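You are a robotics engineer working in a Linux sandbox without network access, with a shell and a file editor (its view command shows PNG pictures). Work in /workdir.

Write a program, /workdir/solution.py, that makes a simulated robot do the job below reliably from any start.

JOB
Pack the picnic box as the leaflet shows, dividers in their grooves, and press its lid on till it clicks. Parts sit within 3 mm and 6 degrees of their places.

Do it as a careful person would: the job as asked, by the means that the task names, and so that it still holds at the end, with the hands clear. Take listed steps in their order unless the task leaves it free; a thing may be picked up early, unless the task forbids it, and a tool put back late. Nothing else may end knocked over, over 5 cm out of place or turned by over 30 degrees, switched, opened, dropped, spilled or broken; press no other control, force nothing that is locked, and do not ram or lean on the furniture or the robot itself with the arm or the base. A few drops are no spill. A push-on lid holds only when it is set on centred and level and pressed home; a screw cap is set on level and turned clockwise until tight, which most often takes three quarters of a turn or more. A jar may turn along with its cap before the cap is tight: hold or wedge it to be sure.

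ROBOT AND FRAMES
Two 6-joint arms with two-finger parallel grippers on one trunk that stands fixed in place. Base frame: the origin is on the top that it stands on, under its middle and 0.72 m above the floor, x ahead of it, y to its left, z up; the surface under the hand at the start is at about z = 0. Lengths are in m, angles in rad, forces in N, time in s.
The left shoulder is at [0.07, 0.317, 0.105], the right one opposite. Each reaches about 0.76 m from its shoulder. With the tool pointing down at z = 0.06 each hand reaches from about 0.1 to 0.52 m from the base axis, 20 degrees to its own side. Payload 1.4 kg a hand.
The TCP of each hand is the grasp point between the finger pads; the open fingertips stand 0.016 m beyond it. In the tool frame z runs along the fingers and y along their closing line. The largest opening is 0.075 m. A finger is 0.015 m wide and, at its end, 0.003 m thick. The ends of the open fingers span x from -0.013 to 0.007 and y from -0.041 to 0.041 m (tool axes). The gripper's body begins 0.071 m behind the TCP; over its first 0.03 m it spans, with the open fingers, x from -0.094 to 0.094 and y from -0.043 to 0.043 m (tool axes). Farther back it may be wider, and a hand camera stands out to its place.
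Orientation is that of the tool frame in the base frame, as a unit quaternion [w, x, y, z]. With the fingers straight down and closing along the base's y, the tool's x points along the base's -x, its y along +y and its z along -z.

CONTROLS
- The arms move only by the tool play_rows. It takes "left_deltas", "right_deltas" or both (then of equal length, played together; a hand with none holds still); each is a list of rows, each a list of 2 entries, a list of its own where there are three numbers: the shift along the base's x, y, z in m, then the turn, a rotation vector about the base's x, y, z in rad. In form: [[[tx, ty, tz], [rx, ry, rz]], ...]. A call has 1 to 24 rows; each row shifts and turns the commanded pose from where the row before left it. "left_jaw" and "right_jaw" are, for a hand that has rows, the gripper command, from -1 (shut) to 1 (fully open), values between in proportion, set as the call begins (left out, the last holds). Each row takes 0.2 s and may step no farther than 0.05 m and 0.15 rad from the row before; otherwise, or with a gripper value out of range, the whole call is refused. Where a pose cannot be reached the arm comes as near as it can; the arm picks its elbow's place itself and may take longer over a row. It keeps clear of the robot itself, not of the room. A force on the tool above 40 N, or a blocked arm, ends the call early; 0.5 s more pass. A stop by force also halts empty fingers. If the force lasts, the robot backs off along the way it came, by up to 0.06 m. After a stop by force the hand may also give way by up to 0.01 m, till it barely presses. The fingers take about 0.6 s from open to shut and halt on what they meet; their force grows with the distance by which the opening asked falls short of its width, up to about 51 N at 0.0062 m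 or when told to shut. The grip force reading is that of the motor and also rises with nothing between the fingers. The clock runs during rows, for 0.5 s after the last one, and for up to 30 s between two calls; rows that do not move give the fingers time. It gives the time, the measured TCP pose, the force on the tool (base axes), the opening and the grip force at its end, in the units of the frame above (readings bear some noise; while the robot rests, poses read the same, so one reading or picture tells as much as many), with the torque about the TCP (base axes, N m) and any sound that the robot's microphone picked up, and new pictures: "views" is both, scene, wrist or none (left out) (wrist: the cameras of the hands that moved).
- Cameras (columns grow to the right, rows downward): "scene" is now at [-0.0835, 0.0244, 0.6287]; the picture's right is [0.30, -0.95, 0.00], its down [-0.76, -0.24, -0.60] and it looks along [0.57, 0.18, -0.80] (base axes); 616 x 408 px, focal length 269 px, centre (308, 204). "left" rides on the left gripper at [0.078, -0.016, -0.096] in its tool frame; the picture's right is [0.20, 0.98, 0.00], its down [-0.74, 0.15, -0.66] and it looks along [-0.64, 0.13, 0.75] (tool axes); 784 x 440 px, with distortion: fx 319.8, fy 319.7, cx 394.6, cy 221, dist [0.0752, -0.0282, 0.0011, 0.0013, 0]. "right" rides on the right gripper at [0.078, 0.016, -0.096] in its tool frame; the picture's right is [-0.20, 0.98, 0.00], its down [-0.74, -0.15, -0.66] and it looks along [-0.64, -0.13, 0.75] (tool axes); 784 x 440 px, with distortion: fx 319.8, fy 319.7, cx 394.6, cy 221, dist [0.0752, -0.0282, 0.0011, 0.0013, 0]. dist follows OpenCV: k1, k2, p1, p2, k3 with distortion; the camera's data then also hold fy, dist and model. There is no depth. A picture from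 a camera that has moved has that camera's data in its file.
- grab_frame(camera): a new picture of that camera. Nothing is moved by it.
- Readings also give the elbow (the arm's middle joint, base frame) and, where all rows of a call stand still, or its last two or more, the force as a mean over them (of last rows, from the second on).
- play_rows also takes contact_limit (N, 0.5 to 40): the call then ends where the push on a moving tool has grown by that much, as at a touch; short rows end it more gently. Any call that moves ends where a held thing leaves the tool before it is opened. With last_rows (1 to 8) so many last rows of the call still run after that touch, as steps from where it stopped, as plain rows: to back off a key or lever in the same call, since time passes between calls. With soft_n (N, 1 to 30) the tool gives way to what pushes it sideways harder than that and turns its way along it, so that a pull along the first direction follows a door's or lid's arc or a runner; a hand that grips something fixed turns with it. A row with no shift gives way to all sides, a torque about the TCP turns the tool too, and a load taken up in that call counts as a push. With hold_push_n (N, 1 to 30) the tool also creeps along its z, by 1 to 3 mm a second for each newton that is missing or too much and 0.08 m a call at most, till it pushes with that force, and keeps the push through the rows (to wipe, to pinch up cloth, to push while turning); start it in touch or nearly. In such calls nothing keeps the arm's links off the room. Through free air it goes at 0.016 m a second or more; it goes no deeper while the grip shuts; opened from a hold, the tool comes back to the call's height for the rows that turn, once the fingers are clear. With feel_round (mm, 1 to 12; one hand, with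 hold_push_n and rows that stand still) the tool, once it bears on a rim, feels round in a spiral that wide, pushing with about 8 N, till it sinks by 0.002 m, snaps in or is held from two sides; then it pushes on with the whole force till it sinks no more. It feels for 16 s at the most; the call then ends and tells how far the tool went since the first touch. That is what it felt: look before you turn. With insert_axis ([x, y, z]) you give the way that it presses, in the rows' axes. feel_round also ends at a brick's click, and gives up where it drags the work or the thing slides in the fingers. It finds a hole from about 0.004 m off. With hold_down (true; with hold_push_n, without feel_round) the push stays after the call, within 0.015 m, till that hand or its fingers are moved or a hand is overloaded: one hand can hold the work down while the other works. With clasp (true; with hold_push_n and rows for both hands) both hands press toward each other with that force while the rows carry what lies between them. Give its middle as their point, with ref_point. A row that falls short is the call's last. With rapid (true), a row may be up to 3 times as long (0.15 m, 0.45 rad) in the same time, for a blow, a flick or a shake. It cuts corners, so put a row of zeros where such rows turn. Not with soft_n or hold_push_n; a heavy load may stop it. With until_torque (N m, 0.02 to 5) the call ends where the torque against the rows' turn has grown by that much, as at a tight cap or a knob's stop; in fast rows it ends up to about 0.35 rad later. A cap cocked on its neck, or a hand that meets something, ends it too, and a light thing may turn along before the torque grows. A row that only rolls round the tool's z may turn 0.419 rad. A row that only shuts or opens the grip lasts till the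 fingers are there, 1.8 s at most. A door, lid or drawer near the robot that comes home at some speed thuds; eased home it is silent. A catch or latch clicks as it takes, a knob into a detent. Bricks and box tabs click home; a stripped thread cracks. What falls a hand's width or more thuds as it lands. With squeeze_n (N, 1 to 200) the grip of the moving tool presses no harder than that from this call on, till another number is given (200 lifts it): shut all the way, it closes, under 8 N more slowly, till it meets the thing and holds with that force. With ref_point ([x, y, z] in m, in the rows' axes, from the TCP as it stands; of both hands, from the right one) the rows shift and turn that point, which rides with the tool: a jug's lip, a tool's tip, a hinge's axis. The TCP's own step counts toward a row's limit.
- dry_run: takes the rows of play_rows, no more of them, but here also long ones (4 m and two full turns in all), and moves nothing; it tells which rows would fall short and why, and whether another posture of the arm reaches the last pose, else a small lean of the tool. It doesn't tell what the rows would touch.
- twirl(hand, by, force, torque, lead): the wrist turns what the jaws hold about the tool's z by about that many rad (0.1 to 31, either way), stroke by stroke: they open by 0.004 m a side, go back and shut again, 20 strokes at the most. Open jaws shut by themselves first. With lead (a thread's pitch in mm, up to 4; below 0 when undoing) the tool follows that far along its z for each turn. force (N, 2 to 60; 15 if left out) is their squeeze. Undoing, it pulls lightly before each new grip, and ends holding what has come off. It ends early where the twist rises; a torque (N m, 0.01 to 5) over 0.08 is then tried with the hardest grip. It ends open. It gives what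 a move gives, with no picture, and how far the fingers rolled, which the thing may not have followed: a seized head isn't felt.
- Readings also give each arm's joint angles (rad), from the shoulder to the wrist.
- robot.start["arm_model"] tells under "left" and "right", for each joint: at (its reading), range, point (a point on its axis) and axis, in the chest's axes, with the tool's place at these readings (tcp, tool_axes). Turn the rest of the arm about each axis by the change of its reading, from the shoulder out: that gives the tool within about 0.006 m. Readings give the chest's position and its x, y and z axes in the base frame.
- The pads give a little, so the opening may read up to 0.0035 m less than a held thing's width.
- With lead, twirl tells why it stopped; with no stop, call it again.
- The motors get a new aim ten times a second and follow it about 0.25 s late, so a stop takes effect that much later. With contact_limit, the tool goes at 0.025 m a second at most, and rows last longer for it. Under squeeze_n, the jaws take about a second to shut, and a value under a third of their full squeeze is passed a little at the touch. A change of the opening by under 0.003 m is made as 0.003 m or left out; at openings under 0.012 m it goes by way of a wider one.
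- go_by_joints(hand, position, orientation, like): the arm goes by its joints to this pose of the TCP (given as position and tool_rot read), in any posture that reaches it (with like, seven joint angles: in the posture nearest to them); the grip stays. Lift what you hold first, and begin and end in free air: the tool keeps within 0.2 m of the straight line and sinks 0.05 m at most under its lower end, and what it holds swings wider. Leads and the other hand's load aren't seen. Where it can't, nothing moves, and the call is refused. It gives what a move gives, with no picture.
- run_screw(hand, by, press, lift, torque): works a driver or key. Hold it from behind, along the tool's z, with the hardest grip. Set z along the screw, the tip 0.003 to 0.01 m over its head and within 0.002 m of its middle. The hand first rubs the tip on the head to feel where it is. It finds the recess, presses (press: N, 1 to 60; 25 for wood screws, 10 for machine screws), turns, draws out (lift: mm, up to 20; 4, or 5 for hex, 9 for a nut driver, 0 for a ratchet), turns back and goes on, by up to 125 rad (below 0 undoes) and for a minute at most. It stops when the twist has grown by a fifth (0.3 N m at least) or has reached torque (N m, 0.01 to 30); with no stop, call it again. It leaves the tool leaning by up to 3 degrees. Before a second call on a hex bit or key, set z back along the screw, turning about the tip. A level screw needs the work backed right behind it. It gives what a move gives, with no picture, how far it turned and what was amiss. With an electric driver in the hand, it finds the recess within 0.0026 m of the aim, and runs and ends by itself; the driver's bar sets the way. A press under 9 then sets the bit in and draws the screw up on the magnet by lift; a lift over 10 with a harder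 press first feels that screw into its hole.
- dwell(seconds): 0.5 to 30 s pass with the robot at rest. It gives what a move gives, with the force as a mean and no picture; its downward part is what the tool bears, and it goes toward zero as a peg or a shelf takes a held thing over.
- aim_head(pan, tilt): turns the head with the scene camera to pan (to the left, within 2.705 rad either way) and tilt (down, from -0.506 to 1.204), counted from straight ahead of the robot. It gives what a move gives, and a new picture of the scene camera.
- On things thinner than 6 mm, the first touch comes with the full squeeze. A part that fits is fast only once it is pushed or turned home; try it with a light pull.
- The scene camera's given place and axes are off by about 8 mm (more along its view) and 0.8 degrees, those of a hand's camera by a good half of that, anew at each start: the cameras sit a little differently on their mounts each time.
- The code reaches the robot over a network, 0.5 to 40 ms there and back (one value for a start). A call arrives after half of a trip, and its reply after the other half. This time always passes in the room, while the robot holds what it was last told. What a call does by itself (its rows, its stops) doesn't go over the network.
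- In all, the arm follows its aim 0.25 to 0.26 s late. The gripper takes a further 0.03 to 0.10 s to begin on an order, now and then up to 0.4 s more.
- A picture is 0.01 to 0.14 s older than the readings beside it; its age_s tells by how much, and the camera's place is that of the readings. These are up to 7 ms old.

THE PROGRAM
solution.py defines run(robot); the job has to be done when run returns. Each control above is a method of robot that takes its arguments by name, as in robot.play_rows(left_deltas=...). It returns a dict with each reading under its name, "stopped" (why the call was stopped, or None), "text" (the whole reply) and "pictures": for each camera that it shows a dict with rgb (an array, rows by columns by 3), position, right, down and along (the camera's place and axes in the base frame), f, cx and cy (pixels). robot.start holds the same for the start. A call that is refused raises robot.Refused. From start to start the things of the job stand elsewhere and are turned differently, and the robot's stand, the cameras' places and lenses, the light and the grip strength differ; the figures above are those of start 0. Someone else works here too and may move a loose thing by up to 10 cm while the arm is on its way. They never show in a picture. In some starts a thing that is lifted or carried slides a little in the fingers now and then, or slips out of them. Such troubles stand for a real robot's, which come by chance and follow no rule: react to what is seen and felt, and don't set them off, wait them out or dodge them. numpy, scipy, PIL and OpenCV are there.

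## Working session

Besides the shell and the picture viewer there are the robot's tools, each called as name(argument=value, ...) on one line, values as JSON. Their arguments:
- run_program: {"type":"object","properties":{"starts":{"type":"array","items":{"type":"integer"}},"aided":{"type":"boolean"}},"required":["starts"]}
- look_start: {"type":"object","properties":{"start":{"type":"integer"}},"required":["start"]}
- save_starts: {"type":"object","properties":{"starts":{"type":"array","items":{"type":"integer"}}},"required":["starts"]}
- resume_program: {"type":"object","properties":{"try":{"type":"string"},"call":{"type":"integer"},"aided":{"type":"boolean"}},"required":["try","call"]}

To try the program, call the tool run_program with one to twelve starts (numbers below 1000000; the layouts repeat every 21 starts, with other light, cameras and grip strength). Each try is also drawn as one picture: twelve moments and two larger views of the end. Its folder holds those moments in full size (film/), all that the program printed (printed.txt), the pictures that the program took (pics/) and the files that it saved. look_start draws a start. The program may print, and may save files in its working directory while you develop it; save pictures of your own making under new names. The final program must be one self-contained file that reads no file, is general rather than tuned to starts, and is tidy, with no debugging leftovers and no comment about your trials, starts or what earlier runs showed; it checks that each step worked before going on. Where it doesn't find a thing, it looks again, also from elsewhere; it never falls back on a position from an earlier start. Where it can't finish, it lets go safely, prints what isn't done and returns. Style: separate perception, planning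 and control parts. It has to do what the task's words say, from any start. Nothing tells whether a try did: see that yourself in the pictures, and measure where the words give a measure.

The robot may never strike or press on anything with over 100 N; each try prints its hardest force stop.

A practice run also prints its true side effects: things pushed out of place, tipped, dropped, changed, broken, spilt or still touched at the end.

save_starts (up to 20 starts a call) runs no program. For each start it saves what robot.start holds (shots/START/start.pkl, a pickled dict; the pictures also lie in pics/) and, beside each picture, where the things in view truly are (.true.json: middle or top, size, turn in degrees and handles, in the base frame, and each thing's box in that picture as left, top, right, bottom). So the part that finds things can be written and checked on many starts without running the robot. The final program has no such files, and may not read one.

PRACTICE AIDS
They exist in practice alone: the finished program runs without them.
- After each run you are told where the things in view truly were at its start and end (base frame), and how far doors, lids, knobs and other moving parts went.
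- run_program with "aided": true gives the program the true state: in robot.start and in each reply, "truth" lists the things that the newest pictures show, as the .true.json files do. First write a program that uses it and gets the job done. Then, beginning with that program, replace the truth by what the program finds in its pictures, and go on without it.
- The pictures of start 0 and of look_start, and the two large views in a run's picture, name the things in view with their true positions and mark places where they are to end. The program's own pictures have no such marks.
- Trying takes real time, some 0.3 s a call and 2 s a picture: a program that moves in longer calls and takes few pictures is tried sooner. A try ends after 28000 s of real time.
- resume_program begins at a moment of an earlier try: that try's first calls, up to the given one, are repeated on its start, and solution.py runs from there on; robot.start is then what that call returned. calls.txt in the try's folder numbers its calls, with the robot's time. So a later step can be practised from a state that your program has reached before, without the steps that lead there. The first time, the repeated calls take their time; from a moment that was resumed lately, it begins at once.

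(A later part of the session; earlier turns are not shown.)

```bash
cd /workdir; cat src/a_geom.py src/b_parts.py
```

```text
"""Pack the picnic box as its leaflet shows and press the lid on.

The file has five parts: geometry, the catalogue of parts, perception, planning and control.
Poses are 4 x 4 matrices, twists are (shift, turn), and lengths are in metres.
"""
import contextlib
import copy
import itertools
from collections import Counter
from dataclasses import dataclass

import cv2
import numpy as np
from scipy.spatial import ConvexHull
from scipy.spatial.transform import Rotation

MM = 1e-3
DEG = np.pi / 180
PRINT = False  #DEV
log = checkpoint = lambda *a: None  #DEV


# ======================================================================================
# Geometry
# ======================================================================================

def norm(v):
    return np.sqrt((v * v).sum(-1))


def frame(rotation=np.eye(3), position=(0, 0, 0)):
    pose = np.eye(4)
    pose[:3, :3], pose[:3, 3] = rotation, position
    return pose


def shift(x=0.0, y=0.0, z=0.0):
    return frame(position=(x, y, z))


def turn(axis, angle):
    """Turn about the axis 0, 1 or 2; an array of angles gives an array of poses."""
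    i, j = (axis + 1) % 3, (axis + 2) % 3
    pose = np.tile(np.eye(4), np.shape(angle) + (1, 1))
    pose[..., i, i] = pose[..., j, j] = np.cos(angle)
    pose[..., j, i], pose[..., i, j] = np.sin(angle), -np.sin(angle)
    return pose


def inverse(pose):
    return np.linalg.inv(pose)


def carry(pose, points):
    return points @ np.swapaxes(pose[..., :3, :3], -1, -2) + pose[..., None, :3, 3]


def rotvec(rotation):
    return Rotation.from_matrix(rotation).as_rotvec()


def twisted(twist):
    return frame(cv2.Rodrigues(np.array(twist[3:], float))[0], twist[:3])


def twist_of(pose):
    return np.r_[pose[:3, 3], rotvec(pose[:3, :3])]


def step_between(start, end):
    """Shift and turn, in the outer axes, that lead from one pose to the other."""
    return np.r_[end[:3, 3] - start[:3, 3], rotvec(end[:3, :3] @ start[:3, :3].T)]


def stepped(pose, step):
    return frame(twisted(step)[:3, :3] @ pose[:3, :3], pose[:3, 3] + step[:3])


def adjoint(pose):
    rotation = pose[:3, :3]
    out = np.zeros((6, 6))
    out[:3, :3] = out[3:, 3:] = rotation
    out[:3, 3:] = np.cross(pose[:3, 3], rotation.T).T
    return out


def spread(shifts, turns):
    """Standard deviations of a twist, given in millimetres and degrees."""
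    return np.r_[np.ones(3) * shifts * MM, np.ones(3) * turns * DEG]


# ======================================================================================
# Catalogue: the robot's build, the parts, and the plan on the leaflet
# ======================================================================================

class Solid:
    """A convex piece, stacked from rounded rectangles (z, half x, half y, corner[, x, y]) in mm.

    With a wall it is hollow and open at the top. Its faces across y mirror their background, and so
    show no outline, when they are seen at a sine below its gloss.
    """

    def __init__(self, paint, layers, wall=0.0, at=(0, 0), capped=False, gloss=0.0):
        self.paint, self.wall, self.capped, self.gloss = paint, wall * MM, capped, gloss
        self.layers = np.array([(*row, *at)[:6] for row in layers], float) * MM
        angle = np.concatenate([np.linspace(k, k + 1, 9) for k in range(4)]) * np.pi / 2
        side = np.repeat([(1, 1), (-1, 1), (-1, -1), (1, -1)], 9, axis=0)
        ring = np.c_[np.cos(angle), np.sin(angle)]
        points = np.vstack([np.c_[side * (hx - r, hy - r) + ring * r + (x, y), np.full(36, z)]
                            for z, hx, hy, r, x, y in self.layers])
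        hull = ConvexHull(points)
        self.points = points[hull.vertices]
        self.planes = np.unique(hull.equations.round(6), axis=0)
        self.low, self.high = points.min(0), points.max(0)
        self.centre, self.radius = (self.low + self.high) / 2, norm(self.high - self.low) / 2
        face, corner = np.nonzero(hull.neighbors > np.arange(len(hull.neighbors))[:, None])
        edges = points[hull.simplices[face[:, None], (corner[:, None] + (1, 2)) % 3]]
        sides = hull.equations[np.c_[face, hull.neighbors[face, corner]], :3]
        twist = (np.cross(sides[:, 0], sides[:, 1]) * (edges[:, 1] - edges[:, 0])).sum(1)
        sides[twist < 0] = sides[twist < 0, ::-1]
        self.edges, self.sides = edges[abs(twist) > 1e-8], sides[abs(twist) > 1e-8]
        z, hx, hy, r = layers[-1][:4]
        inset = wall - max(self.high[0] / MM - hx, 0)
        self.mouth = Solid(paint, [(z - k, hx - inset, hy - inset, r - inset) for k in (0.5, 0.4)]) if wall else None

    def warped(self, warp):
        """A copy for the eye, deformed by an affine map."""
        other, back = copy.copy(self), inverse(warp)
        other.points, other.edges = carry(warp, self.points), carry(warp, self.edges)
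        other.sides, other.planes = self.sides @ back[:3, :3], self.planes @ back
        other.mouth = self.mouth and self.mouth.warped(warp)
        return other

    def distance(self, points):
        """Signed distance of points from the surface."""
        z = points[..., 2]
        hx, hy, r, x, y = (np.interp(z, self.layers[:, 0], c) for c in self.layers.T[1:])
        side = _corner_distance(abs(points[..., 0] - x) - hx + r, abs(points[..., 1] - y) - hy + r) - r
        if self.wall:
            side = abs(side + self.wall / 2) - self.wall / 2
        return _corner_distance(side, np.maximum(z - self.high[2], self.low[2] - z))

    def blocks(self, eye, points, margin):
        """Which sight lines from the eye to the points pass through this piece."""
        room = margin - self.planes[:, :3] @ eye - self.planes[:, 3]
        rate = (points - eye) @ self.planes[:, :3].T
        with np.errstate(divide="ignore", invalid="ignore"):
            reach = room / rate
        enter = np.where(rate < 0, reach, 0).max(1)
        hit = enter < np.where(rate > 0, reach, 1).min(1).clip(max=1)
        if self.wall:
            entry = eye + (points - eye) * enter[:, None]
            hit &= self.distance(entry) < 2 * margin + 0.5 * MM
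        return hit


def _corner_distance(a, b):
    return np.hypot(a.clip(0), b.clip(0)) + np.maximum(a, b).clip(max=0)


def block(paint, hx, hy, low, high, corner=0.0, edge=0.0, **more):
    """A box or cylinder whose top and bottom edges are rounded by edge."""
    arc = [(edge * (1 - np.cos(a)), edge * (1 - np.sin(a))) for a in np.linspace(0, np.pi / 2, 4 if edge else 1)]
    rows = [(low + up, cut) for up, cut in arc] + [(high - up, cut) for up, cut in arc[::-1]]
    return Solid(paint, [(z, hx - cut, hy - cut, max(corner - cut, 0)) for z, cut in rows], **more)


def lathe(paint, profile, **more):
    return Solid(paint, [(z, r, r, r) for z, r in profile], **more)


@dataclass(eq=False)
class Kind:
    """A sort of thing. Its origin is the middle of its foot; a flat one is held across its y axis."""
    name: str
    solids: list
    is_round: bool = False
    topples: tuple = ()     # angles about its y axis at which it can also rest
    bites: tuple = ()       # heights in mm at which the pads may take it, the best first
    squeeze: float = 3.2    # grip force in N

    def __post_init__(self):
        self.points = np.vstack([s.points for s in self.solids])
        self.half = self.points.max(0)[:2]
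        self.height = self.points[:, 2].max()
        self.middle = np.array([0, 0, self.height / 2])
        self.radius = norm(self.points - self.middle).max()
        self.small = self.radius < 35 * MM


def divider(name, paint, half):
    layers = [(0, half, 1.4, 0), (21.2, half, 1.4, 0), (34, half - 11.9, 1.4, 0)]
    return Kind(name, [Solid(paint, layers, gloss=0.4)], bites=(22, 26), squeeze=40)


def cup(name, paint):
    flutes, floor = lathe("clear", [(0, 17), (23, 22.4)], wall=1.5), lathe("floor", [(0.5, 16), (1.5, 16)])
    return Kind(name, [lathe(paint, [(0, 18), (22.7, 23.3)], wall=1.5), flutes, floor], True, bites=(14, 18))


def cake(name, paint):
    profile = [(0, 12.5), (1, 13.4), (5, 14.3), (12, 14.9), (20, 14.6), (25, 14), (28, 12.6), (30, 10.2), (31, 4)]
    return Kind(name, [lathe(paint, profile)], True, (90,), (17, 22, 24, 25.5))


def lid_rim():
    """Four bars, each the hull of the skirt that goes over the box and the flange that rests on it."""
    section = [(0, 0, 1.5), (6, 0, 5.6), (8.2, 0, 5.6), (9, 1.2, 5.6)]
    bars = []
    for side in (-1, 1):
        bars.append(Solid("rim", [(z, 96.7, (b - a) / 2, 0, 0, side * (72.7 - (a + b) / 2)) for z, a, b in section]))
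        bars.append(Solid("rim", [(z, (b - a) / 2, 70.9, 0, side * (98.9 - (a + b) / 2), 0) for z, a, b in section]))
    return bars


# Pieces painted "plain" or "floor" hide what lies behind them but are not fitted; "clear" ones are only obstacles.
MAT = Kind("mat", [block("mat", 400, 150, 0, 6)])
LEAFLET = Kind("leaflet", [block("paper", 209, 1, 0, 297)])
RACK = Kind("rack", [block("plain", 102, 42, 0, 12)])
CLOTH = Kind("cloth", [block("clear", 65, 65, 0, 45, 65, 20)], True)
RIBS = [(89.6, 19, 2.4, 4.5), (-89.6, 19, 2.4, 4.5), (16, 12.2, 4.5, 2.8), (16, -63.5, 4.5, 2.5)]
BOX = Kind("box", [block("yellow", 95, 69, 0, 26, 5, 1, wall=3), block("floor", 91, 65, 1, 4)]
           + [block("clear", hx, hy, 3, 25, at=(x, y)) for x, y, hx, hy in RIBS])
LID = Kind("lid", [block("yellow", 25, 8, 30.8, 49, 3.2, 3.2), *lid_rim(), block("clear", 96, 70, 9, 31)],
           bites=(40, 43), squeeze=45)
LONG_DIVIDER, SHORT_DIVIDER = divider("long divider", "green", 91.5), divider("short divider", "orange", 41)
ROLL = Kind("roll", [block("dark", 17.9, 17.9, 0, 30, 17.9, 0.4, capped=True), lathe("rice", [(29.9, 16.9), (30, 16.9)])],
            True, (90,), (17, 21, 23, 25))
BLUE_CUP, RED_CUP = cup("blue cup", "blue"), cup("red cup", "red")
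PINK_CAKE, GREEN_CAKE = cake("pink cake", "pink"), cake("green cake", "lime")
OMELETTE = Kind("omelette", [block("yellow", 9.55, 21.1, 0, 29, 5, 4.8)], False, (90,), (16, 20, 23))
BOTTLE = Kind("bottle", [lathe("dark", [(0, 9.2), (1.1, 10.3), (26, 10.3), (28, 8)]),
                         lathe("red", [(28, 6.9), (38, 6.9), (39, 6)])], True, (90,), (18, 22), 10)
TRUNK = lathe("clear", [(0, 55), (600, 55)])
FOOT = block("clear", 55, 55, 0, 140, 55)
FLOOR, CUP_FLOOR = 4 * MM, 4 * MM
DIVIDERS = (LONG_DIVIDER, SHORT_DIVIDER)
RACK_FLOOR = 9 * MM

# The leaflet, in its order: (part, place along and across the box in mm, turn in degrees).
PLAN = [(LONG_DIVIDER, 0, 19, 0), (SHORT_DIVIDER, 16, -24.5, 90),
        (ROLL, -63, 43.5, 0), (ROLL, -21, 43.5, 0), (ROLL, 21, 43.5, 0), (ROLL, 63, 43.5, 0),
        (BLUE_CUP, -64, -25, 0), (RED_CUP, -13, -25, 0), (PINK_CAKE, -64, -25, 0), (GREEN_CAKE, -13, -25, 0),
        (OMELETTE, 32.3, -25, 0), (OMELETTE, 54.2, -25, 0), (BOTTLE, 79.5, -25, 0)]

# A finger's section along the tool's z, in mm: (z, back x, front x, inner y, outer y).
FINGER = np.array([(-62, -92, 7, 3.2, 24), (-47, -64, 7, 3.3, 23), (-32.4, -48, 5.7, 2.1, 16.9),
                   (-11.5, -29, 5.7, 0.7, 8), (2, -16.5, 5.7, -0.1, 5.5), (15.8, -3.2, 5.7, -0.1, 2.8)])
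PALM = block("plain", 50, 46, -95, -62, at=(-45, 0))
LIMBS = {1: block("plain", 50, 50, -50, 310, 50), 2: block("plain", 50, 50, -50, 290, 50),
         3: block("plain", 60, 60, -110, 50, 60), 5: block("plain", 90, 50, -110, 0, 20, at=(-70, 0))}    # by link
OPEN = 75 * MM
BITE = np.array([-1.3, 0, 10.5]) * MM   # the spot on the pads that is brought to a part


def finger_solids(width):
    solids = []
    for side in (-1, 1):
        rows = [(z, (front - back) / 2, (outer - inner) / 2, 0, (front + back) / 2,
                 side * (outer + inner + width / MM) / 2) for z, back, front, inner, outer in FINGER]
        solids += [Solid("grey" if low[0] > -40 else "plain", (low, high)) for low, high in zip(rows, rows[1:])]
    return solids + [PALM]


# Hue in degrees, saturation (below 0 for cool hues) and value, as (none, full, full, none) bounds.
PAINTS = {
    "mat": (None, (-0.6, -0.45, 0.2, 0.33), (0.15, 0.25, 0.85, 1.0)),
    "paper": (None, (-0.3, -0.2, 0.25, 0.38), (0.4, 0.55, 2, 3)),
    "rice": (None, (-0.3, -0.2, 0.36, 0.5), (0.3, 0.45, 2, 3)),
    "grey": (None, (-0.6, -0.4, 0.5, 1.0), (-1, 0, 0.33, 0.48)),
    "dark": (None, None, (-1, 0, 0.2, 0.32)),
    "yellow": ((31, 37, 58, 66), (0.5, 0.68, 2, 3), (0.12, 0.22, 2, 3)),
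    "rim": ((25, 33, 60, 75), (0.12, 0.5, 2, 3), (0.2, 0.32, 2, 3)),
    "orange": ((12, 18, 29, 34), (0.62, 0.76, 2, 3), (0.15, 0.28, 2, 3)),
    "red": ((-20, -10, 12, 19), (0.5, 0.64, 2, 3), (0.1, 0.2, 2, 3)),
    "pink": ((-30, -15, 14, 23), (0.15, 0.25, 0.56, 0.68), (0.14, 0.28, 2, 3)),
    "lime": ((55, 63, 90, 105), (0.25, 0.38, 0.8, 0.95), (0.1, 0.2, 2, 3)),
    "green": ((58, 68, 125, 140), (0.35, 0.52, 2, 3), (0.06, 0.12, 0.65, 0.85)),
    "teal": ((140, 150, 180, 190), (-3, -2, -0.45, -0.3), (0.08, 0.15, 0.7, 0.9)),
    "blue": ((180, 195, 235, 250), (-3, -2, -0.28, -0.15), (0.05, 0.1, 0.55, 0.7)),
}
SHADES = {"rice": 1, "dark": -1, "grey": -1, "blue": -1}    # paints that are lighter or darker than what lies round them
MAT_COLOUR = np.array([150.0, 160.0, 160.0])
HANDS = ("left", "right")
DOWN = frame(np.diag([-1.0, 1.0, -1.0]))


class Linkage:
    """The kinematics of one arm; all methods also take stacks of poses or joint angles."""

    AXES = (2, 1, 1, 1, 0, 2)
    LOW = np.array([-2.5, -1.535, 0.45, -1.535, -1.535, -2.059])
    HIGH = np.array([2.5, 2.059, 3.054, 1.535, 1.535, 2.059])
    SHOULDER, UPPER, FORE, BEND, WRIST = (0.02, 0, 0.105), 0.264, 0.2522, 0.24, 0.074
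    TOOL = DOWN @ shift(0.0446, 0, 0.166)

    def __init__(self, model):
        self.base = np.r_[model["point"][0][:2], 0.0]

    def links(self, joints):
        angles = np.moveaxis(joints - (0, 0, self.BEND, np.pi - self.BEND, 0, 0), -1, 0)
        offsets = (self.base, self.SHOULDER, (0, 0, self.UPPER), (0, 0, self.FORE), (0, 0, -self.WRIST), (0, 0, 0))
        moves = [shift(*offset) @ turn(axis, angle) for offset, axis, angle in zip(offsets, self.AXES, angles)]
        return list(itertools.accumulate(moves, np.matmul))

    def tool(self, joints):
        return self.links(joints)[-1] @ self.TOOL

    def joints(self, pose):
        wrist = pose @ inverse(self.TOOL)
        x, y, z = np.moveaxis(wrist[..., :3, 3] - self.base, -1, 0)
        swing = np.arctan2(y, x)
        rest = turn(2, -swing) @ wrist
        pitch = np.arctan2(rest[..., 0, 2], rest[..., 2, 2])
        out = np.hypot(x, y) + self.WRIST * np.sin(pitch) - self.SHOULDER[0]
        up = z + self.WRIST * np.cos(pitch) - self.SHOULDER[2]
        cosine = (out ** 2 + up ** 2 - self.UPPER ** 2 - self.FORE ** 2) / (2 * self.UPPER * self.FORE)
        bend = np.arccos(np.clip(cosine, -1, 1))
        lean = np.arctan2(out, up) - np.arctan2(self.FORE * np.sin(bend), self.UPPER + self.FORE * np.cos(bend))
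        elbow = bend + self.BEND
        return np.stack([swing, lean, elbow, np.pi + pitch - lean - elbow, -np.arcsin(rest[..., 1, 2].clip(-1, 1)),
                         np.arctan2(rest[..., 1, 0], rest[..., 1, 1])], -1)

    def slack(self, pose):
        """The least distance of a joint from its limit at this pose; below 0 when out of reach."""
        joints = self.joints(pose)
        return np.minimum(joints - self.LOW, self.HIGH - joints).min(-1)
```

```bash
cd /workdir; cat src/d_scene.py
```

```text
# ======================================================================================
# Perception: one joint belief about the arms, the cameras and the things
# ======================================================================================

class Belief:
    """A Gaussian over all the small errors; each user owns a slot of it."""

    def __init__(self):
        self.mean, self.cov = np.zeros(0), np.zeros((0, 0))

    def claim(self, sigma):
        slot = slice(len(self.mean), len(self.mean) + len(sigma))
        self.mean, self.cov = np.pad(self.mean, (0, len(sigma))), np.pad(self.cov, (0, len(sigma)))
        self.reset(slot, np.diag(sigma ** 2))
        return slot

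    def reset(self, slot, covariance):
        self.fade(slot, np.zeros(len(covariance)), covariance)

    def fade(self, slot, keep, covariance):
        self.mean[slot] *= keep
        self.cov[slot] *= keep[:, None]
        self.cov[:, slot] *= keep
        self.cov[slot, slot] += covariance

    def update(self, slopes, information, pull):
        """Take in evidence about slopes @ errors."""
        cross = self.cov @ slopes.T
        gain = cross @ np.linalg.inv(np.eye(len(pull)) + information @ slopes @ cross)
        self.mean += gain @ pull
        self.cov -= gain @ information @ cross.T
        self.cov = (self.cov + self.cov.T) / 2


class Node:
    """Something with an uncertain pose on its parent; without a parent it is on the table."""

    def __init__(self, belief, parent=None, base=None, sigma=np.zeros(6)):
        self.belief, self.parent, self.base = belief, parent, base
        self.slot = belief.claim(sigma)

    @property
    def local(self):
        return self.base @ twisted(self.belief.mean[self.slot])

    @property
    def pose(self):
        return self.parent.pose @ self.local if self.parent else self.local

    def slopes(self):
        """The twist of this node, about the base frame's origin, per error."""
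        slopes = self.parent.slopes() if self.parent else np.zeros((6, len(self.belief.mean)))
        slopes[:, self.slot] += adjoint(self.pose)
        return slopes


class Thing(Node):
    """A part or an obstacle. It is known once found, and sure once seen from close by."""

    def __init__(self, belief, kind):
        super().__init__(belief)
        self.kind, self.solids = kind, kind.solids
        self.sure, self.seen, self.missed = False, -1, -1

    @property
    def known(self):
        return self.base is not None

    @property
    def lost(self):
        return not self.known or self.missed > self.seen

    @property
    def middle(self):
        return (self.pose @ shift(*self.kind.middle))[:3, 3]

    def put(self, pose, sigma, parent=None):
        """Start afresh at a pose, with deviations about the middle in the parent's axes."""
        self.parent, self.base = parent, inverse(parent.pose) @ pose if parent else pose
        self.belief.reset(self.slot, doubt(self.kind, self.base, sigma))
        self.solids = self.kind.solids

    def squash(self, factor):
        """Note that the fingers which hold it press it thinner by a factor, so that it bulges."""
        axis, bulge = self.local[1, :3], factor ** -0.25
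        warp = frame(bulge * np.eye(3) + (factor - bulge) * np.outer(axis, axis), self.kind.middle)
        self.solids = [solid.warped(warp @ shift(*-self.kind.middle)) for solid in self.kind.solids]

    def loosen(self, sigma):
        self.belief.fade(self.slot, np.ones(6), doubt(self.kind, self.base, sigma))


def doubt(kind, pose, sigma):
    change = adjoint(frame(pose[:3, :3].T, kind.middle))
    return change @ np.diag(sigma ** 2) @ change.T


class Hand:
    """Where a tool truly is: its reading, bent by joint offsets, sag, play and the arm's footing."""

    PLAY = np.full(6, 0.2 * DEG)
    MASSES = np.array([1.2, 1.0, 0.4, 1.2])     # upper arm, forearm, wrist, gripper
    SHARES = np.array([[0, .5, .5, 0, 0, 0], [0, 0, .5, .5, 0, 0], [0, 0, 0, 1, 0, 0], [0, 0, 0, 0, 0, 1]])
    BORNE = np.arange(6)[:, None] <= np.array([1, 2, 3, 5])

    def __init__(self, belief, name, start):
        self.belief, self.name, self.parent = belief, name, None
        self.linkage = Linkage(start["arm_model"][name])
        self.footing = belief.claim(spread(7, 0.8))
        self.offsets = belief.claim(np.full(6, 1.5 * DEG))
        self.softness = belief.claim(np.array([0, 3, 4, 10, 10, 10]) * 1e-3)
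        self.play = belief.claim(self.PLAY)
        self.joints = self.width = self.held = None
        self.read(start)
        mount = inverse(self.reading) @ camera_pose(start["pictures"][name])
        self.camera = Node(belief, self, mount, spread(3.3, 0.4))

    def read(self, reply):
        w, *xyz = reply[self.name + "_tool_rot"]
        self.reading = frame(Rotation.from_quat([*xyz, w]).as_matrix(), reply[self.name + "_position"])
        self.force = np.array(reply[self.name + "_wrist_force"])
        joints, width = self.linkage.joints(self.reading), reply[self.name + "_grip_width"]
        if self.joints is not None:
            moved = (abs(joints - self.joints) - 0.0005).clip(0)
            keep = np.exp(-moved / 0.08)
            self.belief.fade(self.play, keep, np.diag(self.PLAY ** 2 * (1 - keep ** 2 + 0.3 * moved.any())))
        if self.width is None or abs(width - self.width) > 0.25 * MM:
            self.width, self.solids = width, finger_solids(width)
        self.joints = joints
        self.axes, self.loads = self._mechanics(joints)
        self._cache = None, None

    def _mechanics(self, joints):
        """The joints' unit twists and the torque that gravity puts on each."""
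        links = self.linkage.links(joints)
        points = np.stack([link[..., :3, 3] for link in links], -2)
        axes = np.stack([link[..., :3, axis] for link, axis in zip(links, Linkage.AXES)], -2)
        weights = self.SHARES @ points
        weights[..., 3, :] -= 0.07 * axes[..., 5, :]
        levers = weights[..., None, :, :] - points[..., None, :]
        torques = 9.8 * (levers[..., 0] * axes[..., 1:2] - levers[..., 1] * axes[..., 0:1])
        return np.concatenate([np.cross(points, axes), axes], -1), (torques * self.BORNE) @ self.MASSES

    def truth(self, reading):
        """The true tool pose at a reading, or at a stack of them."""
        mean, joints = self.belief.mean, self.linkage.joints(reading)
        bent = joints + mean[self.offsets] + mean[self.play] + mean[self.softness] * self._mechanics(joints)[1]
        base = shift(*self.linkage.base)
        footing = base @ twisted(mean[self.footing]) @ inverse(base)
        return footing @ self.linkage.tool(bent) @ inverse(self.linkage.tool(joints)) @ reading

    def reading_for(self, pose, rounds=3):
        """The reading at which the tool is truly at a pose."""
        reading = pose
        for _ in range(rounds):
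            reading = reading @ inverse(self.truth(reading)) @ pose
        return reading

    @property
    def pose(self):
        key = self.belief.mean.tobytes()
        if self._cache[0] != key:
            self._cache = key, self.truth(self.reading)
        return self._cache[1]

    def slopes(self):
        slopes = np.zeros((6, len(self.belief.mean)))
        slopes[:, self.footing] = adjoint(shift(*self.linkage.base))
        slopes[:, self.offsets] = slopes[:, self.play] = self.axes.T
        slopes[:, self.softness] = self.axes.T * self.loads
        return slopes


def camera_pose(data):
    axes = np.array([data["right"], data["down"], data["along"]], float).T
    return frame(Rotation.from_matrix(axes).as_matrix(), data["position"])


def heading(pose):
    return np.arctan2(pose[1, 0], pose[0, 0])


def resting(kind, pose, point):
    """The pose moved so that the thing rests on the level of a point, with its middle above that point."""
    points = carry(pose, kind.points)
    middle = carry(pose, kind.middle[None])[0]
    return shift(point[0] - middle[0], point[1] - middle[1], point[2] - points[:, 2].min()) @ pose


def pinched(kind, held, planned):
    """A thing's pose in the tool's frame once the pads have centred it and turned it flat against them."""
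    axis = held[:3, :3] @ planned[1, :3]
    if kind.is_round:
        axis = np.array([0, 1, 0]) - held[:3, 2] * held[1, 2]
    swing = np.cross(axis / norm(axis), (0, 1, 0))
    held = shift(*BITE) @ twisted(np.r_[0, 0, 0, swing]) @ shift(*-BITE) @ held
    return shift(y=-carry(held, kind.middle[None])[0, 1]) @ held


class Scene:
    """Finds and follows everything on the table in the pictures it is given."""

    def __init__(self, start):
        self.belief = belief = Belief()
        self.hands = {name: Hand(belief, name, start) for name in HANDS}
        self.cameras = {name: hand.camera for name, hand in self.hands.items()}
        self.cameras["scene"] = Node(belief, sigma=spread(np.array([8, 8, 14]), 0.9))
        self.gains = dict.fromkeys(self.cameras, np.array([0.95, 1.0, 1.12]))
        self.mat, self.box, self.leaflet, self.rack, self.cloth, self.lid = (
            Thing(belief, kind) for kind in (MAT, BOX, LEAFLET, RACK, CLOTH, LID))
        self.parts = [Thing(belief, kind) for kind, *_ in PLAN]
        self.things = [self.mat, self.box, *self.parts, self.lid, self.leaflet, self.rack, self.cloth]
        self.count, self.focus = 0, None
        self.phantoms = []      # (kind, point) that a close look did not bear out

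    def read(self, reply):
        for hand in self.hands.values():
            hand.read(reply)

    def take(self, hand, thing, planned, width):
        """Note that a hand has closed on a thing of some width, about as planned (thing in the tool's frame)."""
        held = pinched(thing.kind, inverse(hand.pose) @ thing.pose, planned)
        turns = np.array([2, 3, 2]) if thing.kind.small else np.array([0.7, 0.7, 0.4])
        thing.put(hand.pose @ held, spread(np.array([1.2, 0.3, 0.7]), turns), hand)
        thing.squash(min((hand.width + 1.6 * MM) / width, 1) if thing.kind.small else 1)
        hand.held = thing

    def leave(self, hand, parent, level):
        """Note that a hand has let go of what it held, on a level in the box or on the table."""
        thing, hand.held = hand.held, None
        pose, sigma = thing.pose, spread(2, 4)
        if abs(pose[2, 2]) > 0.9:
            upright = turn(2, heading(pose)) @ turn(0, np.pi * (pose[2, 2] < 0))
            pose = resting(thing.kind, upright, (*thing.middle[:2], level))
            sigma = spread(np.array([1.5, 1.5, 0.4]), np.array([1.2, 1.2, 3]) * (1 if thing.kind.small else 0.4))
        thing.put(pose, sigma, parent)
        if parent:
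            self.jostle()

    def lose(self, thing):
        """Note that a thing is no longer where it was believed to be."""
        if isinstance(thing.parent, Hand):
            thing.parent.held = None
            thing.put(resting(thing.kind, thing.pose, thing.middle * (1, 1, 0)), spread(20, 20))
        thing.sure, thing.seen, thing.missed = False, -1, self.count

    def refute(self, thing):
        """Note that what was taken for a thing from afar is something else."""
        self.phantoms.append((thing.kind, thing.middle))
        self.lose(thing)
        if thing is not self.box:
            thing.parent = thing.base = None

    def shows(self, thing):
        """Whether the last picture showed a thing where it is now believed to be."""
        return thing.seen == self.count

    def jostle(self):
        """Allow for the box, and for what is in it, having been touched."""
        self.box.loosen(spread(np.array([0.6, 0.6, 0]), np.array([0, 0, 0.3])))
        for thing in self.parts:
            if thing.parent is self.box and thing.kind.small:
                thing.loosen(spread(np.array([0.4, 0.4, 0.1]), np.array([0.3, 0.3, 1])))

    def observe(self, name, data):
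        """Update the belief with one picture."""
        self.count += 1
        for thing in (hand.held for hand in self.hands.values() if hand.held):
            thing.loosen(spread(np.array([0.2, 0.05, 0.2]), np.array([0.1, 0.5 if thing.kind.small else 0.2, 0.1])))
        self.picture, self.camera = Picture(data, self.gains[name]), self.cameras[name]
        self.close = name != "scene"
        self.fits = []  #DEV
        if not self.close:
            self.camera.base = camera_pose(data)
            if not self.mat.known:
                self._find_mat()
        if not self.mat.known or (self.close and not self.leaflet.known):
            return
        if self._balance(name):
            self.picture = Picture(data, self.gains[name])
        self._calibrate()
        for thing in (self.mat, self.box, *self.parts, self.lid):
            if thing.known and (thing.sure or (not thing.lost and (not self.close or thing in (self.mat, self.box)))):
                self._follow(thing)
        if not self.close and not self.leaflet.known:
            self._find_surroundings()
        sought = [t for t in (self.box, self.lid, *self.parts)
                  if (t.lost or (self.close and not t.sure)) and not isinstance(t.parent, Hand)]
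        for kind in dict.fromkeys(t.kind for t in sought):
            self._search([t for t in sought if t.kind is kind])
        if not self.rack.sure:
            self._find_rack()

    # ---- what a picture should show ---------------------------------------------------

    def _others(self, *but):
        """Everything else that can hide a thing, as (solid, pose in the camera's frame)."""
        view = inverse(self.camera.pose)
        nodes = [t for t in self.things if t.known and t is not self.mat] + list(self.hands.values())
        nodes = [node for node in nodes if node not in but]
        poses = [view @ node.pose for node in nodes]
        return [(solid, pose) for node, pose in zip(nodes, poses) for solid in node.solids if solid.paint != "clear"]

    def _relation(self, node):
        """A node's pose in the camera's frame, its twist per error, and that twist's covariance."""
        slopes = adjoint(inverse(node.pose)) @ (node.slopes() - self.camera.slopes())
        return inverse(self.camera.pose) @ node.pose, slopes, slopes @ self.belief.cov @ slopes.T

    def _on_level(self, pixels, height):
        """Where the sight lines through pixels meet a level plane."""
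        eye = self.camera.pose
        rays = self.picture.rays(np.asarray(pixels, float)) @ eye[:3, :3].T
        return eye[:3, 3] + rays * ((height - eye[2, 3]) / rays[:, 2:].clip(max=-1e-3))

    def _blobs(self, mask, height, least):
        """The patches of a mask, each as a sample of its points on a level plane and its area there."""
        count, labels, stats, _ = cv2.connectedComponentsWithStats(mask.astype("u1"))
        for label in range(1, count):
            x, y, width, rows, size = stats[label]
            if size >= least:
                pixels = np.argwhere(labels[y:y + rows, x:x + width] == label)[::size // 1500 + 1, ::-1] + (x, y)
                points = self._on_level(pixels, height)
                depth = carry(inverse(self.camera.pose), points)[:, 2].mean()
< truncated lines 324-333 >
...ture.paint("mat"), pixels)[0] > 0.2 if len(points) else np.zeros(0, bool)
        if bare.sum() < 120:
            return False
        gain = MAT_COLOUR / np.median(probe(self.picture.raw, pixels)[0][bare], axis=0)
        changed = abs(gain / self.gains[name] - 1).max() > 0.05
        self.gains[name] = (gain + self.gains[name]) / 2 if self.close and not changed else gain
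        return changed

    # ---- following known things -------------------------------------------------------

    def _accept(self, match, slopes, pose, middle, radius):
        """Fuse a match, allowing for small faults of the shape and the lens."""
        blur = 0.12 * MM + 0.15 * norm((pose @ shift(*middle))[:3, 3]) / self.picture.focal[0]
        change = adjoint(shift(*middle))
        floor = change @ np.diag(np.repeat([blur, blur / radius], 3) ** 2) @ change.T
        soften = np.linalg.inv(np.eye(6) + match.information @ floor)
        self.belief.update(slopes, soften @ match.information, soften @ match.pull)

    def _calibrate(self):
        """Learn from the fingers how a hand's camera sits on its mount."""
        hand = self.camera.parent
        if hand is None or hand.width < 20 * MM or np.trace(self.belief.cov[self.camera.slot, self.camera.slot]) < 1e-6:
            return
        pose, slopes, covariance = self._relation(hand)
        match = fit(self.picture, hand.solids, pose, covariance, self._others(hand), rounds=7)
        self.fits.append(("fingers", match))  #DEV
        if match and match.count > 120 and match.support > 0.8:
            self._accept(match, slopes, pose, np.zeros(3), 0.05)

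    def _track(self, thing, others, slack=np.zeros(6)):
        """Fit a thing near where it is believed to be, allowing it to have strayed by a slack."""
        pose, _, covariance = self._relation(thing)
        covariance = covariance + doubt(thing.kind, thing.base, slack)
        outline = Outline(self.picture, thing.solids, pose, others)
        if len(outline) < 16:
            return None
        moves = outline.slopes(pose)
        reach = 3 * np.sqrt(((moves @ covariance) * moves).sum(1)).max()
        starts = [None]
        if reach > 6 and thing.kind is not MAT:
            starts = [slide_onto(self.picture, thing.solids, pose, others, min(reach, 70))[0]]
        if thing.kind in DIVIDERS and slack.any():
            starts += [pose @ shift(k * slack[0]) for k in (-2, -1, 1, 2)]
        if thing is self.box and self.close:    # its rims have several edges side by side
            starts += [pose @ shift(x * MM, y * MM) for x, y in ((0, 0), (3, 0), (-3, 0), (0, 3), (0, -3))]
        best = None
        for match in filter(None, (fit(self.picture, thing.solids, pose, covariance, others, s) for s in starts)):
            if best is None or match.support > best.support + 0.015:
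                best = match
            if best.support > 0.965:
                break
        return best

    def _slacks(self, thing):
        """How far a thing may have strayed unnoticed: a little or, if it is at stake now, a lot."""
        if thing is self.box:
            return [spread(np.array([k, k, 0.3]), np.array([0.3, 0.3, 1.5 + k / 4])) for k in (3, 22)]
        if isinstance(thing.parent, Hand):
            return [spread(np.array([2, 0.3, 4]), np.array([0.5, 6, 0.5]))]
        fixed = thing is self.mat or (thing.kind in DIVIDERS and thing.parent is self.box)
        level = np.array([1, 1, 0.05, 0.03, 0.03, 1]) if thing.kind in DIVIDERS and not fixed else 1
        return [level * spread(3, 6), level * spread(9, 14)][:(not fixed) + (thing is self.focus)]

    def _follow(self, thing):
        kind = thing.kind
        distance = norm(thing.middle - self.camera.pose[:3, 3])
        if (thing.sure and not self.close) or (self.close and distance > 0.26 + 2 * kind.radius):
            return
        others, strayed = self._others(thing), np.zeros(6)
        match = self._track(thing, others)
        steady = isinstance(thing.parent, Hand) or (thing.parent is self.box and thing is not self.focus)
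        for slack in self._slacks(thing):
            if match and match.support < (0.6 if steady else 0.75 if kind.small else 0.88) and match.count > 24 and self.close:
                wider, gain = self._track(thing, others, slack), (2 if steady else 1.1) / np.sqrt(match.count)
                if wider and wider.support > max(0.65, match.support + gain) and wider.count > 0.7 * match.count:
                    match, strayed = wider, slack
                    self.fits.append(("WIDE", None))  #DEV
        self.fits.append((kind.name, match))  #DEV
        if match and match.support > (0.35 if kind is MAT else 0.45 if isinstance(thing.parent, Hand) else 0.55):
            thing.loosen(strayed + spread(0.08, 0.2) * kind.small)
            pose, slopes, _ = self._relation(thing)
            self._accept(match, slopes, pose, kind.middle, kind.radius)
            thing.seen, thing.sure = self.count, thing.sure or self.close
        elif match and match.count > (45 if steady else 30) and match.support < 0.3:
            thing.missed = self.count

    # ---- finding things ---------------------------------------------------------------

    def _find_mat(self):
        """The mat is the cool rectangle on the warm table that bears the box; its y axis points ahead."""
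        cell, (_, saturation, value) = 0.005, self.picture.hsv
        span = np.arange(-200, 201) * cell
        grid = np.stack(np.meshgrid(span, span, [MAT.height]), -1)[:, :, 0]
        pixels = self.picture.pixels(carry(inverse(self.camera.pose), grid))
        coolness = probe((1 - saturation / 0.35).clip(0, 1) * (value > 0.25), pixels) * self.picture.shows(pixels)
        yellow = probe(self.picture.paint("yellow"), pixels) * self.picture.shows(pixels)
        length, width = np.round(2 * MAT.half / cell).astype(int)
        best = 0.25, None
        for yaw in range(-180, 0, 3):
            spin = cv2.getRotationMatrix2D((200, 200), yaw, 1)
            plan, box = (cv2.warpAffine(image.astype("f4"), spin, image.shape) for image in (coolness, yellow))
            band, ends = cv2.blur(plan, (length, 5)), cv2.blur(plan, (5, width))
            sides = np.maximum(*(np.roll(band, k * (width // 2 + 3), 0) for k in (-1, 1)))
            ends = np.maximum(*(np.roll(ends, k * (length // 2 + 3), 1) for k in (-1, 1)))
            borne = cv2.dilate(cv2.blur(box, (30, 22)), np.ones((width // 3, length // 2)))
            score = (cv2.blur(plan, (length, width)) - 0.7 * sides - 0.3 * ends) * (borne / 0.6).clip(0, 1)
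            row, column = np.unravel_index(score.argmax(), score.shape)
            if score.max() > best[0]:
                best = score.max(), turn(2, yaw * DEG) @ shift(span[column], span[row])
        print(best[0]) if PRINT else 0  #DEV
        if best[1] is not None:
            self.mat.put(best[1], spread(np.array([20, 20, 0.1]), np.array([0.01, 0.01, 3])))

    def on_mat(self, point):
        """How far a point lies inside the mat's edge, seen from above."""
        return (MAT.half - abs(carry(inverse(self.mat.pose), np.atleast_2d(point))[:, :2])).min(1)

    def level(self, point):
        return MAT.height * np.clip(0.5 + self.on_mat(point)[0] / 0.03, 0, 1)

    def in_box(self, point):
        return self.box.known and (abs(carry(inverse(self.box.pose), point[None])[0, :2]) < BOX.half).all()

    def _rest(self, kind, lean, yaw, point):
        """The pose, and the doubt about it, of a thing at rest with its middle over a point."""
        inside, boxed = self.on_mat(point)[0], kind is not BOX and self.in_box(point)
        astride = abs(inside) < (kind.radius + 10 * MM if kind.small else 25 * MM)
        level = RACK_FLOOR if kind in DIVIDERS and not boxed else self.level(point)
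        level += boxed * (BOX.height - 4 * MM if kind is LID else FLOOR)
        pose = resting(kind, turn(2, yaw) @ turn(1, lean * DEG), (point[0], point[1], level))
        tilt = 12 if lean or boxed or (astride and kind.small) else 3 if astride or kind.small else 0.3
        return pose, spread(np.array([10, 10, 10 if boxed else 3 if astride else 0.5]), np.array([tilt, tilt, 12]))

    def _candidates(self, kind, wanted):
        """Points over which lies a patch of a kind's topmost paint that nothing else accounts for."""
        mark = max((s for s in kind.solids if s.paint in PAINTS), key=lambda s: s.high[2])
        size = np.sort(mark.high - mark.low)
        view = inverse(self.camera.pose)
        screen = [(LEAFLET.solids[0], view @ self.leaflet.pose)]
        if not self.close and kind is ROLL:     # the arms are black and white too
            screen += [(solid, view @ hand.linkage.links(hand.joints)[link])
                       for hand in self.hands.values() for link, solid in LIMBS.items()]
        owners = [(solid, view @ other.pose) for other in self.things
                  if not other.lost and other not in wanted and any(s.paint == mark.paint for s in other.solids)
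                  for solid in other.solids if solid.paint != "clear"]
        mask = self.picture.paint(mark.paint) > 0.5
        for points, area in self._blobs(mask, mark.centre[2] + 4 * MM, 40 if self.close else 3):
            point, seen = points.mean(0), carry(view, points)
            u, v, _ = carry(inverse(self.mat.pose), point[None])[0]
            if (0.08 < area / (size[1] * size[2]) < 3 and abs(u) < 0.6 and -0.4 < v < 0.3
                    and min(norm(point - hand.linkage.base) for hand in self.hands.values()) < 0.8
                    and not (self.cloth.known and norm((point - self.cloth.middle)[:2]) < 0.055)
                    and (not self.close or norm(seen.mean(0)) < 0.3 + kind.radius)
                    and hidden(seen, screen, 3 * MM).mean() < 0.5 and hidden(2 * seen, owners, 2 * MM).mean() < 0.6):
                yield point

    def _recognise(self, kind, point, others):
        """Try a kind over a point in each of its ways of resting; gives the best (merit, pose, sigma, match)."""
        view = inverse(self.camera.pose)
        reach = np.clip(kind.radius * self.picture.focal[0] / norm(carry(view, point[None])[0]) / 2, 3, 30)
        trials, found = [], []
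        for lean in (0, *kind.topples):
            step = 15 if not kind.small else 30 if self.close else 45
            yaws = range(-90, 90, step) if not kind.is_round else range(0, 360, step) if lean else [0]
            for yaw in yaws:
                pose, sigma = self._rest(kind, lean, heading(self.mat.pose) + yaw * DEG, point)
                slid, score = slide_onto(self.picture, kind.solids, view @ pose, others, reach)
                trials.append((score + 0.1 * (lean == 0), pose, sigma, slid))
        for score, pose, sigma, slid in sorted(trials, key=lambda trial: -trial[0])[:4 if self.close else 2]:
            if kind in DIVIDERS and self.close and abs(slid[:3, 1] @ slid[:3, 3]) < 0.25 * norm(slid[:3, 3]):
                break   # seen end on, its ends are too easily mistaken
            slopes = adjoint(inverse(pose)) @ self.camera.slopes()
            covariance = doubt(kind, pose, sigma) + slopes @ self.belief.cov @ slopes.T
            match = fit(self.picture, kind.solids, view @ pose, covariance, others, slid) if score > 0.15 else None
            if match and match.count > 20 and match.contrast > 0.3:
                found.append((match.support + match.contrast + 0.05 * (pose[2, 2] > 0.9), pose, sigma, match))
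        return max(found, key=lambda entry: entry[0], default=(0,))

    def _worth_a_try(self, point, wanted):
        """A patch is examined if it lies where a wanted thing should be, or could be in the hand's way."""
        if not self.close and any(kind is wanted[0].kind and norm((p - point)[:2]) < 0.03 for kind, p in self.phantoms):
            return False
        if any(t.known and norm((t.middle - point)[:2]) < 25 * MM + t.kind.radius / 3 for t in wanted):
            return True
        lost = [t for t in wanted if t.lost]
        if self.focus in lost or self.box in lost:
            return True
        handy = not self.close or norm((self.camera.parent.pose[:3, 3] - point)[:2]) < 0.12
        return bool(lost) and handy and not self.in_box(point)

    def _search(self, wanted):
        """Look for things of one kind that are unknown, gone from their place or not yet seen from close by."""
        kind, others = wanted[0].kind, self._others(*wanted)
        found = [self._recognise(kind, point, others) for point in self._candidates(kind, wanted)
                 if self._worth_a_try(point, wanted)]
        taken = []
        for merit, pose, sigma, match in sorted((f for f in found if f[0] > 1.0), key=lambda entry: -entry[0]):
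            middle = (self.camera.pose @ match.pose @ shift(*kind.middle))[:3, 3]
            there = [t for t in wanted if t.known and norm(t.middle - middle) < 15 * MM + kind.radius]
            lost = [t for t in wanted if t.lost]
            thing = min(there or lost, key=lambda t: norm(t.middle - middle) if t.known else 0.12, default=None)
            if thing and all(norm(middle - other) > kind.radius / 2 for other in taken):
                self.fits.append((kind.name + " found %.2f" % merit, match))  #DEV
                thing.put(pose, sigma, self.box if kind is not BOX and self.in_box(middle) else None)
                self._accept(match, self._relation(thing)[1], inverse(self.camera.pose) @ pose, kind.middle, kind.radius)
                thing.seen, thing.missed, thing.sure = self.count, -1, self.close and match.support > 0.75
                wanted.remove(thing)
                taken.append(middle)

    def _find_surroundings(self):
        """The leaflet leans behind the mat, and a cloth may lie near it."""
        behind, sigma = self.mat.pose @ shift(y=0.18) @ turn(0, -30 * DEG), spread(np.array([15, 15, 1]), 1)
        match = fit(self.picture, LEAFLET.solids, inverse(self.camera.pose) @ behind, doubt(LEAFLET, behind, sigma), [])
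        self.fits.append(("leaflet", match))  #DEV
        self.leaflet.put(self.camera.pose @ match.pose if match and match.support > 0.5 else behind, sigma, self.mat)
        patches = [(area, points.mean(0)) for points, area in self._blobs(self.picture.paint("teal") > 0.5, 0.025, 60)
                   if self.on_mat(points.mean(0))[0] > -0.3]
        if patches:
            self.cloth.put(shift(*max(patches, key=lambda patch: patch[0])[1][:2]), spread(5, 1), self.mat)

    def _find_rack(self):
        """The rack lies under the two dividers while they stand side by side."""
        long, short = self.parts[:2]
        if long.known and short.known and not (long.parent or short.parent) and norm(long.middle - short.middle) < 0.06:
            x, y, _ = (long.middle + short.middle) / 2
            self.rack.put(shift(x, y, MAT.height) @ turn(2, heading(long.pose)), spread(1, 1), self.mat)
            self.rack.sure = long.sure and short.sure
```

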